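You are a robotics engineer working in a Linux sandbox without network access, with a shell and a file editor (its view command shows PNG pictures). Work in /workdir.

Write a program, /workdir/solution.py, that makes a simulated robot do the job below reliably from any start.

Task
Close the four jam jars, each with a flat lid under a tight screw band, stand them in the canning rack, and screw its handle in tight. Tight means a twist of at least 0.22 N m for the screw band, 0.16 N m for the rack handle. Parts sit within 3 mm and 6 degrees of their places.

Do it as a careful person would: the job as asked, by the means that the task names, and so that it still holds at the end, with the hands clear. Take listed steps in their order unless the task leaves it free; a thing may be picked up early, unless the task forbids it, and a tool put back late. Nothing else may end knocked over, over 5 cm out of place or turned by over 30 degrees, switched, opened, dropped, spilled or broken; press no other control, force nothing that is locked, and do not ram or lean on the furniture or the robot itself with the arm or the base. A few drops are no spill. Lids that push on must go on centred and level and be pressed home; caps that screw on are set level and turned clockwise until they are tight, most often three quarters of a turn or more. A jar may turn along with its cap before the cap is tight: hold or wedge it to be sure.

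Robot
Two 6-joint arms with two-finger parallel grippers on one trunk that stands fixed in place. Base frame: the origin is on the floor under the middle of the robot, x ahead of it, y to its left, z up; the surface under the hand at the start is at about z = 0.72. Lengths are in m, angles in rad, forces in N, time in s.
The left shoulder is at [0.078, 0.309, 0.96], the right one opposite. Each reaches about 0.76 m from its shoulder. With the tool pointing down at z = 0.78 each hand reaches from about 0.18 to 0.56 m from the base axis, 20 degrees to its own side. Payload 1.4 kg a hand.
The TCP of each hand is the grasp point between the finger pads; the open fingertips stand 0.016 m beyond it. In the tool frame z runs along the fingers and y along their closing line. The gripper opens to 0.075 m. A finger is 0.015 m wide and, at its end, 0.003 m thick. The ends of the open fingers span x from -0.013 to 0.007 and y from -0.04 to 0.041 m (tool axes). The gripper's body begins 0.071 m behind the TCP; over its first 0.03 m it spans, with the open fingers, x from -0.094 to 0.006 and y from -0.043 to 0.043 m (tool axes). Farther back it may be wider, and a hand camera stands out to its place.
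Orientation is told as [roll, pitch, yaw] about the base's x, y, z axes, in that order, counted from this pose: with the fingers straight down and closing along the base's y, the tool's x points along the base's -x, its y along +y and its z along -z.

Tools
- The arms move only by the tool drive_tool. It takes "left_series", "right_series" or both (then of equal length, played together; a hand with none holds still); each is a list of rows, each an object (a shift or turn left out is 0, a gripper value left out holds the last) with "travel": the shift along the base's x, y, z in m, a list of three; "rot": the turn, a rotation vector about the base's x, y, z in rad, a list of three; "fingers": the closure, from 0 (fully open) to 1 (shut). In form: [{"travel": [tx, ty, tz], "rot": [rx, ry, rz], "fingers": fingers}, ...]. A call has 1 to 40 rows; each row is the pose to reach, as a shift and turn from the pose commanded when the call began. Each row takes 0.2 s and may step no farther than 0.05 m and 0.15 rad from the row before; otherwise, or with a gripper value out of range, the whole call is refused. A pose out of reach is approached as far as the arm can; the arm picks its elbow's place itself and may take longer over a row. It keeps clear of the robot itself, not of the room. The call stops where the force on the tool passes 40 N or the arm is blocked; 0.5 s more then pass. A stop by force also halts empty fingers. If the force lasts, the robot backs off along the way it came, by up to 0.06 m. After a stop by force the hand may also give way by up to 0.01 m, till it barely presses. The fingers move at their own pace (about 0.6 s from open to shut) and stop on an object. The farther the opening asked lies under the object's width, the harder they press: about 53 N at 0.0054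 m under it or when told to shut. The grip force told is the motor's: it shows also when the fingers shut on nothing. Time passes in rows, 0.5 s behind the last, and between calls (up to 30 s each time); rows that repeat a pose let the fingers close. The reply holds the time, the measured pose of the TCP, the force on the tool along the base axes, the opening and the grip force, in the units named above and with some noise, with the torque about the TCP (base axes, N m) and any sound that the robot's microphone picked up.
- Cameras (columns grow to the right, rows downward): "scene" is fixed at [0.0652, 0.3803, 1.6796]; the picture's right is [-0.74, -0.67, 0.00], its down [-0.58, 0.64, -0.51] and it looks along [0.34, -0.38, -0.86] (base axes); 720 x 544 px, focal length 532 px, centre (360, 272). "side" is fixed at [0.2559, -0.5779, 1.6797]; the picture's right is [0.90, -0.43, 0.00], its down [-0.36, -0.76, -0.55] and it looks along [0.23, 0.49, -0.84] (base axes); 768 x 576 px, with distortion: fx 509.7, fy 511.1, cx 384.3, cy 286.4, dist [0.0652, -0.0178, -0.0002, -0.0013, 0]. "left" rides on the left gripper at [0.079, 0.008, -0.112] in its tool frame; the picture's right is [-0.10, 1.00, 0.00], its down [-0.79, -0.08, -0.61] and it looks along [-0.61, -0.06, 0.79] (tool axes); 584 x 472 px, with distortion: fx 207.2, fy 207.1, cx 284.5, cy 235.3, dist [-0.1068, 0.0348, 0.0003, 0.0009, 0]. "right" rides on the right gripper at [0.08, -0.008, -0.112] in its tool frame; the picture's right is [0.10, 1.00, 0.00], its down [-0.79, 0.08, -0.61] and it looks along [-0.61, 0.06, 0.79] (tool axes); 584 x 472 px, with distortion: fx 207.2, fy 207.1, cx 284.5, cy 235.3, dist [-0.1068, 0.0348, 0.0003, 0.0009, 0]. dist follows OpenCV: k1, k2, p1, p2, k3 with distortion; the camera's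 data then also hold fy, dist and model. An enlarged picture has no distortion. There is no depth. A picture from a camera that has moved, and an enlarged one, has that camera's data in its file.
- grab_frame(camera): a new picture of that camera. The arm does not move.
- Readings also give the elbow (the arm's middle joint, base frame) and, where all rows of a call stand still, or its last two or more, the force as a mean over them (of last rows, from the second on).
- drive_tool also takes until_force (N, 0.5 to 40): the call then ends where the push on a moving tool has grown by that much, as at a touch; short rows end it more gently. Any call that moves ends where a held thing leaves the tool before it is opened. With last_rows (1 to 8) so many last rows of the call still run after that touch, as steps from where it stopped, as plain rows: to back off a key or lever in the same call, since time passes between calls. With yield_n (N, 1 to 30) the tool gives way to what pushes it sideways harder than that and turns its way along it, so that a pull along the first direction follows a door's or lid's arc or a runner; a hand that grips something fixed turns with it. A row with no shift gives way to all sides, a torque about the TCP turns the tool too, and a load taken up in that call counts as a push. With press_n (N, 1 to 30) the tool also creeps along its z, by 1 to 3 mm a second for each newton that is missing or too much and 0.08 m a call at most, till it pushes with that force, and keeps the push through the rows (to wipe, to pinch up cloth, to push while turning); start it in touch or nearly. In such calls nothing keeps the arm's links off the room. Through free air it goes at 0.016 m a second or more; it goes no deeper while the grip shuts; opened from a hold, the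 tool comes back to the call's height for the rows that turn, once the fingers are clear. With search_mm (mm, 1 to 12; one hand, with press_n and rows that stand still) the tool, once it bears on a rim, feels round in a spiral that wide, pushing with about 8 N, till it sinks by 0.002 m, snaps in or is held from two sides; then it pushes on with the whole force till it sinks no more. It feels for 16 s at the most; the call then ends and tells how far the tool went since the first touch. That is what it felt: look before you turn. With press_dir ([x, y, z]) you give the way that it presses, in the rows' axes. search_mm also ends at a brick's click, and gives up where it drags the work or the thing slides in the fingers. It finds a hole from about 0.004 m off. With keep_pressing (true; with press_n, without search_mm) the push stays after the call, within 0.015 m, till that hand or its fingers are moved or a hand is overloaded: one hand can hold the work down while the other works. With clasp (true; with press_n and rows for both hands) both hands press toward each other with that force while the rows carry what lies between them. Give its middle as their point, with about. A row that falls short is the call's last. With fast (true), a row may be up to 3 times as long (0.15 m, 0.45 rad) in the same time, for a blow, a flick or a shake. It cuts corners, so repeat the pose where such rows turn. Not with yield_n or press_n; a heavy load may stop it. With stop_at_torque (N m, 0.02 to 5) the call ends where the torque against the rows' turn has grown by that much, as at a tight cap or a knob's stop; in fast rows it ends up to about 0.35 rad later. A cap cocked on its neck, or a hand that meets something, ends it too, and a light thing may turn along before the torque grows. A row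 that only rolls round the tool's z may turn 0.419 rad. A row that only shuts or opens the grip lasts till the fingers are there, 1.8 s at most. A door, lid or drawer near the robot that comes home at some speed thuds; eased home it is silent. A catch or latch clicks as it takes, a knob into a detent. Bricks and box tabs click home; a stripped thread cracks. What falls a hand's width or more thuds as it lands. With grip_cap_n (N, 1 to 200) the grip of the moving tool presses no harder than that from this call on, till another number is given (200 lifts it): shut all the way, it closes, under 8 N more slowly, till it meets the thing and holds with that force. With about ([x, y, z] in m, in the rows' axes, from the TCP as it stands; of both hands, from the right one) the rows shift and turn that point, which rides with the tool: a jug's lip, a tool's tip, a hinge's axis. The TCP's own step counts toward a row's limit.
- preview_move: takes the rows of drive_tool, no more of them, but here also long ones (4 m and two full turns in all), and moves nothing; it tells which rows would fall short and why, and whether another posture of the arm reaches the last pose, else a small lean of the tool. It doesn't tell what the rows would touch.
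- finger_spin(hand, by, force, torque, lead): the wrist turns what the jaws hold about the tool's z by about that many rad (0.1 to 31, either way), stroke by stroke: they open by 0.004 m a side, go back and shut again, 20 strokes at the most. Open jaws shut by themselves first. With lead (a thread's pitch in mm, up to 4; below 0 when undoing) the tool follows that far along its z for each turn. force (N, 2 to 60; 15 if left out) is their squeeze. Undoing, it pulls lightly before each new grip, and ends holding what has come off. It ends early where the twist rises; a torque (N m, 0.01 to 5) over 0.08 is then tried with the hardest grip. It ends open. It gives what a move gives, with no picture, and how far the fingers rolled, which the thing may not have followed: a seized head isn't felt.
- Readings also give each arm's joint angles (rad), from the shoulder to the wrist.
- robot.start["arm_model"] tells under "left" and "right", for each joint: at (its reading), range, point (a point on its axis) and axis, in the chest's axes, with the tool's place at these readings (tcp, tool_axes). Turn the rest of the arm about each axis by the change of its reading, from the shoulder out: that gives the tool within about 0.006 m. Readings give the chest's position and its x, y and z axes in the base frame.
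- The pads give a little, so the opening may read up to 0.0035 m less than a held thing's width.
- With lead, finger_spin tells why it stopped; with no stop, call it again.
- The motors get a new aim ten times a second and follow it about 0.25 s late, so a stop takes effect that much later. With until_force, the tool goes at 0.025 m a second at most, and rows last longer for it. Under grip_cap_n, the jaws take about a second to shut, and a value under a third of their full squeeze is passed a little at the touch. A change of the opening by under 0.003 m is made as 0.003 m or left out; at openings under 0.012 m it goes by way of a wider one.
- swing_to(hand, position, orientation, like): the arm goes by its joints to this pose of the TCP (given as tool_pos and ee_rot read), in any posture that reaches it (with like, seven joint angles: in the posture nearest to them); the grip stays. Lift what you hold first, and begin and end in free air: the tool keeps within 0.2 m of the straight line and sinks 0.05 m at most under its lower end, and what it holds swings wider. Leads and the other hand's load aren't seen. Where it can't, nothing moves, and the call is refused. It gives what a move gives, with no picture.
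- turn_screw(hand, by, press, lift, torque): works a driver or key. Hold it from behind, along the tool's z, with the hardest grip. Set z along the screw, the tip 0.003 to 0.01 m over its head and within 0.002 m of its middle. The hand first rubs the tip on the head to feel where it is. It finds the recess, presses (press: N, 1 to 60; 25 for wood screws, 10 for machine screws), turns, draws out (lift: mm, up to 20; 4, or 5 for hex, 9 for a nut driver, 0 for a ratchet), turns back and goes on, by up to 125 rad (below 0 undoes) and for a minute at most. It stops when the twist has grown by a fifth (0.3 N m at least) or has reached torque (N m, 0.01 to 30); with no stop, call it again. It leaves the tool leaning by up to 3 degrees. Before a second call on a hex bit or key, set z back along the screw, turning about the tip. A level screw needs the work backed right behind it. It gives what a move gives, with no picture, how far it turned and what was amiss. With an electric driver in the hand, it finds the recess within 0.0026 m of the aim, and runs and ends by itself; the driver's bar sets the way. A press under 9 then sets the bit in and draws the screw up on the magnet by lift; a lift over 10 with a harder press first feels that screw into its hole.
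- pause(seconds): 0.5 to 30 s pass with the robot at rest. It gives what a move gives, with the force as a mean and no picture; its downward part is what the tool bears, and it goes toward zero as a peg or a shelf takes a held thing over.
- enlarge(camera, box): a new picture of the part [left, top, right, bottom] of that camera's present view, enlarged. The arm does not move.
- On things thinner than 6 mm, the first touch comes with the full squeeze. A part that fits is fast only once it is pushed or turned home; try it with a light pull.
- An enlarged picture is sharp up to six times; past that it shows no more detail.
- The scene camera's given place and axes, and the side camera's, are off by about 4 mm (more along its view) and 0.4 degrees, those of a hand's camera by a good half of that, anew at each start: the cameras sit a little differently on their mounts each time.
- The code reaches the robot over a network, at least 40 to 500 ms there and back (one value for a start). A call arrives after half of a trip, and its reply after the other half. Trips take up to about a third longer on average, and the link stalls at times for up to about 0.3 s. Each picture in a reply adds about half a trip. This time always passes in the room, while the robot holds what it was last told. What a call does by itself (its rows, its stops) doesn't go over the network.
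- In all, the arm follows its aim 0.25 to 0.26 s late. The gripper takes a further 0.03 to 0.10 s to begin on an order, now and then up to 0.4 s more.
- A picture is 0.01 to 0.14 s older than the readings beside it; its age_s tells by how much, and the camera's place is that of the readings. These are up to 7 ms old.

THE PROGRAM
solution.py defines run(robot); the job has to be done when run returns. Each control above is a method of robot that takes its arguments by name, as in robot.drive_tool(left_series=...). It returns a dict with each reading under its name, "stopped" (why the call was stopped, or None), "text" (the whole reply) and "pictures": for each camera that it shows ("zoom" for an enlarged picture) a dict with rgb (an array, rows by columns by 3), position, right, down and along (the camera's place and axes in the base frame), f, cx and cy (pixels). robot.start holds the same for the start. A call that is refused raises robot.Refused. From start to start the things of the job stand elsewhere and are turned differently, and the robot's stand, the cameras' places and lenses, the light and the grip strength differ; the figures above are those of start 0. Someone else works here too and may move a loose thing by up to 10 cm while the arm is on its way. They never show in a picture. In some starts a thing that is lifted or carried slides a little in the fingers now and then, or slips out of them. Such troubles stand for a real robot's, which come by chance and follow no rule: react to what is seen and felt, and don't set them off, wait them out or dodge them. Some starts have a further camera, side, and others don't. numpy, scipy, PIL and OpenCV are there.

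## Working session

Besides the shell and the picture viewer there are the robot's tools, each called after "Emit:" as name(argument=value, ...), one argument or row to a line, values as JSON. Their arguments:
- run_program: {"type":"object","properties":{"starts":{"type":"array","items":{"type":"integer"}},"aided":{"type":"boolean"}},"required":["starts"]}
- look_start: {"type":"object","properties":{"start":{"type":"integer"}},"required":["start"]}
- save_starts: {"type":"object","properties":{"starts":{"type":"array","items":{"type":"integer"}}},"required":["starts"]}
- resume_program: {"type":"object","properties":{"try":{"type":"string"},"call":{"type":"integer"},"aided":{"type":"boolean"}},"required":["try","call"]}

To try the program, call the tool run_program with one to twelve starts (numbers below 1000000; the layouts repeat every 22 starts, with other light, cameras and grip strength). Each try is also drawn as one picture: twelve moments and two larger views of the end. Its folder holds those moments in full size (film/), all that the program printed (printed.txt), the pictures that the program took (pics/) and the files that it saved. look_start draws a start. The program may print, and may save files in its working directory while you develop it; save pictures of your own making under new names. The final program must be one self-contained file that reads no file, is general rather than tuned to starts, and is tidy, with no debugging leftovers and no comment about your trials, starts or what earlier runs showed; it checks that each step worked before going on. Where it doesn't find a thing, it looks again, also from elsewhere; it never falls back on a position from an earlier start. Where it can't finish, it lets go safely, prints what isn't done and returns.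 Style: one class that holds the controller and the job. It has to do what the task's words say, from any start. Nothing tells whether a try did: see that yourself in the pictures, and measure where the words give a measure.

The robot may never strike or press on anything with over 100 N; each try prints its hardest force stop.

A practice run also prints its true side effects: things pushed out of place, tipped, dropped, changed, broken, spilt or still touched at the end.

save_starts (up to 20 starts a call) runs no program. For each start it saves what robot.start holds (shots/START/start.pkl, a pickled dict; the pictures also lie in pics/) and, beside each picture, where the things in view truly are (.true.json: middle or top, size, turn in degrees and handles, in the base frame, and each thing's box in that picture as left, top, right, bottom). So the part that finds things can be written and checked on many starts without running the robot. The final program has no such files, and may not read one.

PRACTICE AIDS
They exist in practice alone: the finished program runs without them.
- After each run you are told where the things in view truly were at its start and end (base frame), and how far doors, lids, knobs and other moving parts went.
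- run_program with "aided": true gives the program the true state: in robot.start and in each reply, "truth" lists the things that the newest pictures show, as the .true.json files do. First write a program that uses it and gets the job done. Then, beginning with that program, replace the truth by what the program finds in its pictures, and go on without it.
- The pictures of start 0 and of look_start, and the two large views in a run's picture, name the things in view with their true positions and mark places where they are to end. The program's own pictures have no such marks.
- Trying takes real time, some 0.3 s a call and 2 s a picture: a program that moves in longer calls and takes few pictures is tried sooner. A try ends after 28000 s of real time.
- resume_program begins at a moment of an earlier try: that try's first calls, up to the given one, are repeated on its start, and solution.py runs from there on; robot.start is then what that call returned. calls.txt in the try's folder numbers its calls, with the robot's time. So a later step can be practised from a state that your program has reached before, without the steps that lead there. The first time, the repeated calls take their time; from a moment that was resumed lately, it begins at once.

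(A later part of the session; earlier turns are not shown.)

View /workdir/runs/042_start265/film.png

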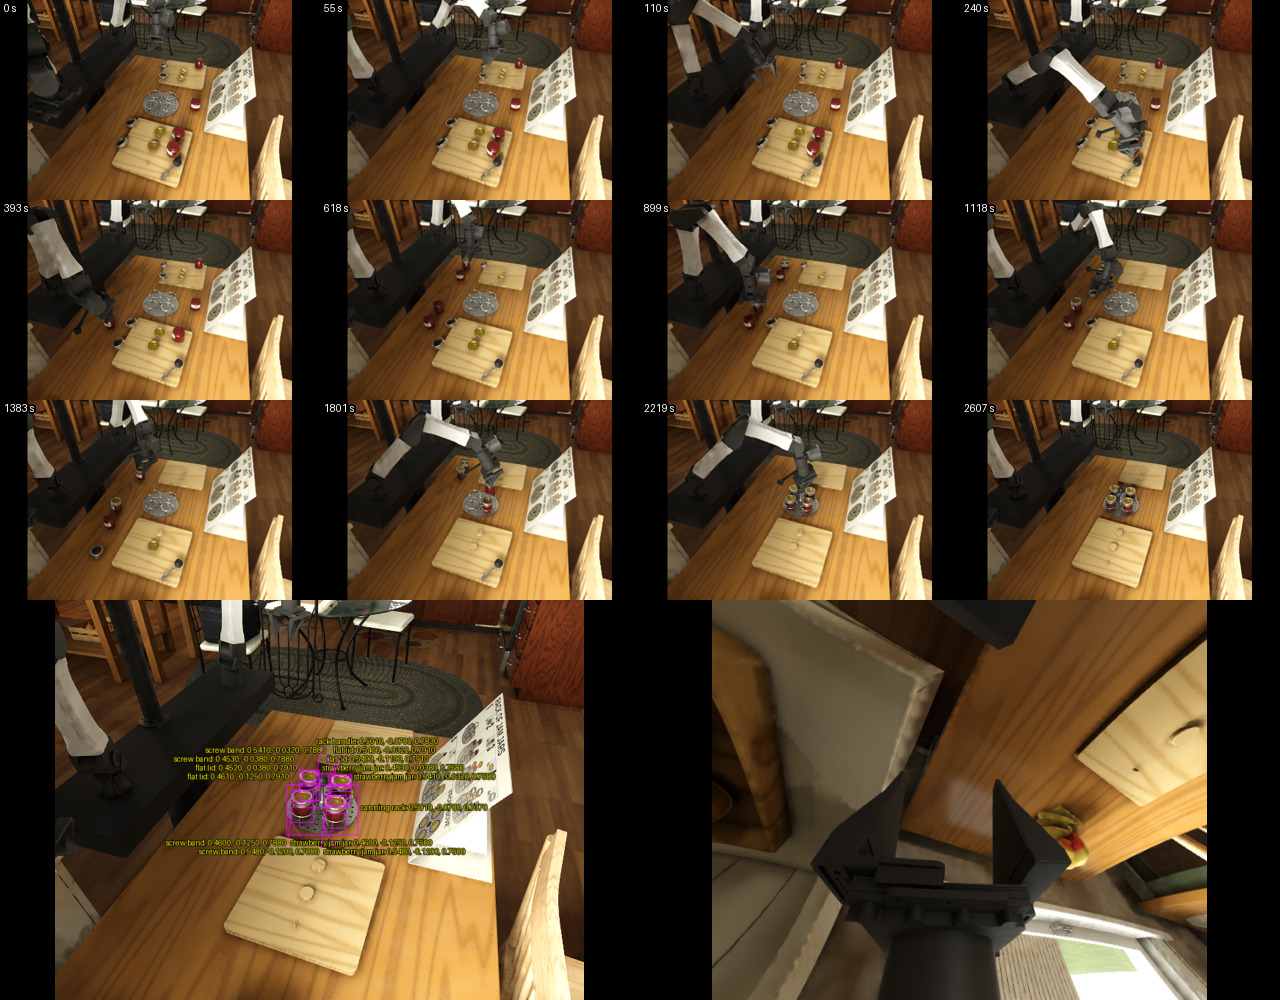

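```bash
cd /workdir && for s in 254 255 256 257 258 259 260 261 262 263 264 265; do echo "=== $s  ($(cmp -s solution.py runs/042_start$s/solution.py && echo same-code))"; cat runs/042_start$s/printed.txt | cut -c1-200 | tail -25; done
```

```text
=== 254  (same-code)
Trying again: the band isn't where it should be
Trying again: stopped in row 5 (right hand): the held thing left the tool; the commanded pose is now the measured one
Done.
=== 255  (same-code)
Done.
=== 256  (same-code)
Trying again: the lid isn't where it was
Done.
=== 257  (same-code)
Done.
=== 258  (same-code)
Trying again: the jar isn't where it should be
Done.
=== 259  (same-code)
Trying again: the hand fell short of its pose
Done.
=== 260  (same-code)
Done.
=== 261  (same-code)
Trying again: the jar isn't where it should be
Trying again: stopped in row 8 (left hand): the held thing left the tool; the commanded pose is now the measured one
Done.
=== 262  (same-code)
Done.
=== 263  (same-code)
Trying again: a jar isn't seen
Trying again: a jar isn't seen
Trying again: a jar isn't seen
Trying again: a jar isn't seen
Trying again: stopped in row 15 (right hand): the held thing left the tool; the commanded pose is now the measured one
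Done.
=== 264  (same-code)
Done.
=== 265  (same-code)
Trying again: stopped in row 6 (right hand): the held thing left the tool; the commanded pose is now the measured one
Trying again: the jar has slipped
Trying again: the band doesn't go over the jar's neck
Trying again: the band doesn't go over the jar's neck
Trying again: stopped in row 7 (left hand): the held thing left the tool; the commanded pose is now the measured one
Trying again: no handle is within reach
Done.
```

View /workdir/runs/042_start263/film.png

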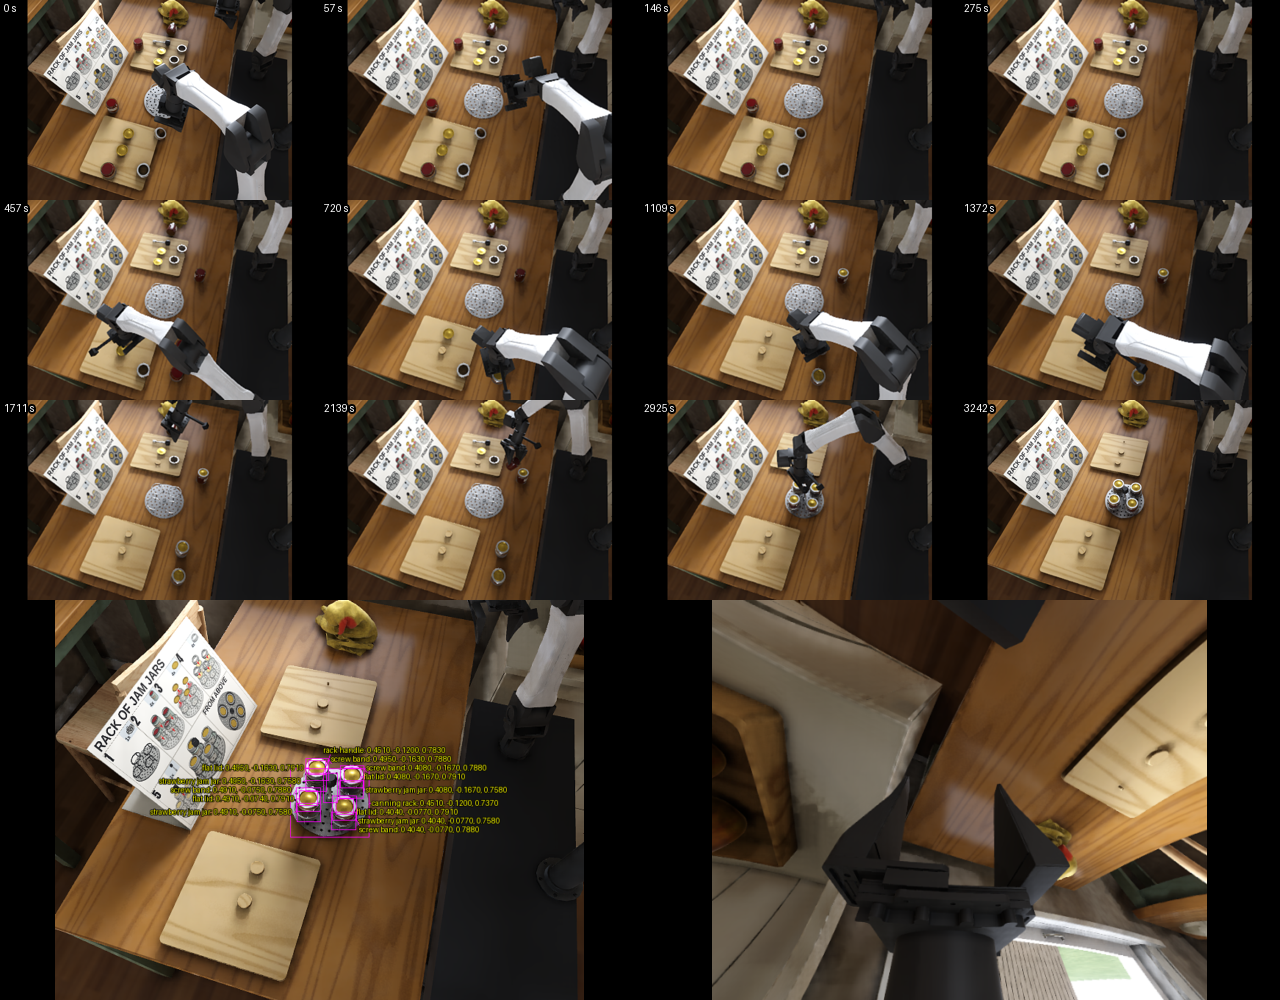

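```bash
cd /workdir && grep -n -i -E "open\(|pickle|truth|\.json|start ?[0-9]|trial|debug|imwrite|\.save\(" solution.py | head; python3 -m py_compile solution.py && echo compiled; grep -n -E "^class |^def " solution.py | head -60; grep -n -i -E "torque|tight" solution.py | head -50
```

```text
compiled
22:def unit(v):
27:def dist(a, b=0.0):
31:def rot(v):
35:def rotvec(R):
39:def euler(order, *angles):
44:def heading(angle):
48:def between(a, b):
53:def align(a, b):
58:def frame(p, R):
66:def inverse(T):
70:def carry(T, points):
74:def shifted(T, shift):
78:def turned(T, turn, about):
85:class View:
134:def camera_pose(picture):
139:def cue(red=0.0, gold=0.0, grey=0.0, light=0.0, any_step=0.0):
144:def sharpness(inside, outside):
150:class Shape:
213:class Pattern:
233:def contrast(shape, places, turns, view, width):
253:def edge_equations(shape, pose, view, width):
276:def fit(shape, pose, views, prior, slack, widths=(0.003, 0.002, 0.001, 0.0005)):
290:def judge(shape, pose, views):
304:def scatter(pose, slack, count):
311:def search(shape, places, turns, views, slack, width=0.003, tries=4, stay=0.0):
352:def board_outline(near_sides, colour):
359:def finger_outline(gap):
368:def fit_rack(views, guess, shift, turn, yaw):
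392:def closure(gap):
396:def hand_turn(bearing, tilt, spin=0.0):
401:def hand_balls(gap):
412:def box(*spans):
416:def hand_hulls(gap):
424:class Arm:
625:class Thing:
765:def box_distance(beyond):
769:def hull_distance(corners, points):
775:def clearance(poses, balls, things, floor=TABLE_Z):
802:def grips(pinch, turns=None):
819:def endwise(grip):
824:def centred(grip):
831:def spun(pose, angles):
836:def way_out(poses):
874:def leads(form, view):
893:def resting_poses(form, rest, place, eye, spread):
908:def best_views(views, place, count=3):
917:def unrest(thing, known):
926:def explain(form, views, known, place, eye, spread):
944:def find(form, views, known, most):
964:def find_board(known, views):
979:class Trouble(Exception):
983:class OutOfReach(Trouble):
991:class Canner:
2080:def run(robot):
567:        self.torque = np.array(reply[self.name + "_ft_torque"])
630:        self.stage, self.cap, self.screwed, self.tight = stage, LID_SEAT, 0.0, False
725:            self.cap = self.cap if self.tight else band[2] - before[2, 3]
1268:        rise, tight = max(level - pose[2, 3], 0), []
1277:            tight += [path] * int(room > 0.03)
1278:        return tight[0] if tight else None
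1437:                thing.screwed, thing.tight = was.screwed, was.tight
1438:                thing.cap = was.cap if was.tight else thing.cap
1787:        return float(arm.torque @ axis)
1896:        """Runs the band down its thread, then tightens it while the other hand holds the glass."""
1902:                return self.tighten(arm, jar)
1908:    def tighten(self, arm, jar):
1926:        jar.tight = twist > 0.33
1927:        if jar.tight:
1979:            handle.tight = stuck and all(self.turn(arm, handle.place, 0.09, 12) for _ in range(2))
1983:            if handle.tight:
1985:        raise Trouble("the handle doesn't get tight")
1990:        closed, racked = sum(jar.tight for jar in jars), sum(self.racked(jar) for jar in jars)
1991:        fast = any(handle.tight and self.mounted(handle) for handle in handles)
1992:        return [words for words, left in ((f"{4 - closed} jars aren't closed tight", closed < 4),
1994:                                          ("the handle isn't screwed in tight", not fast)) if left]
1999:        open_jars = [jar for jar in jars if not jar.tight]
2064:                        if not thing.tight:
```

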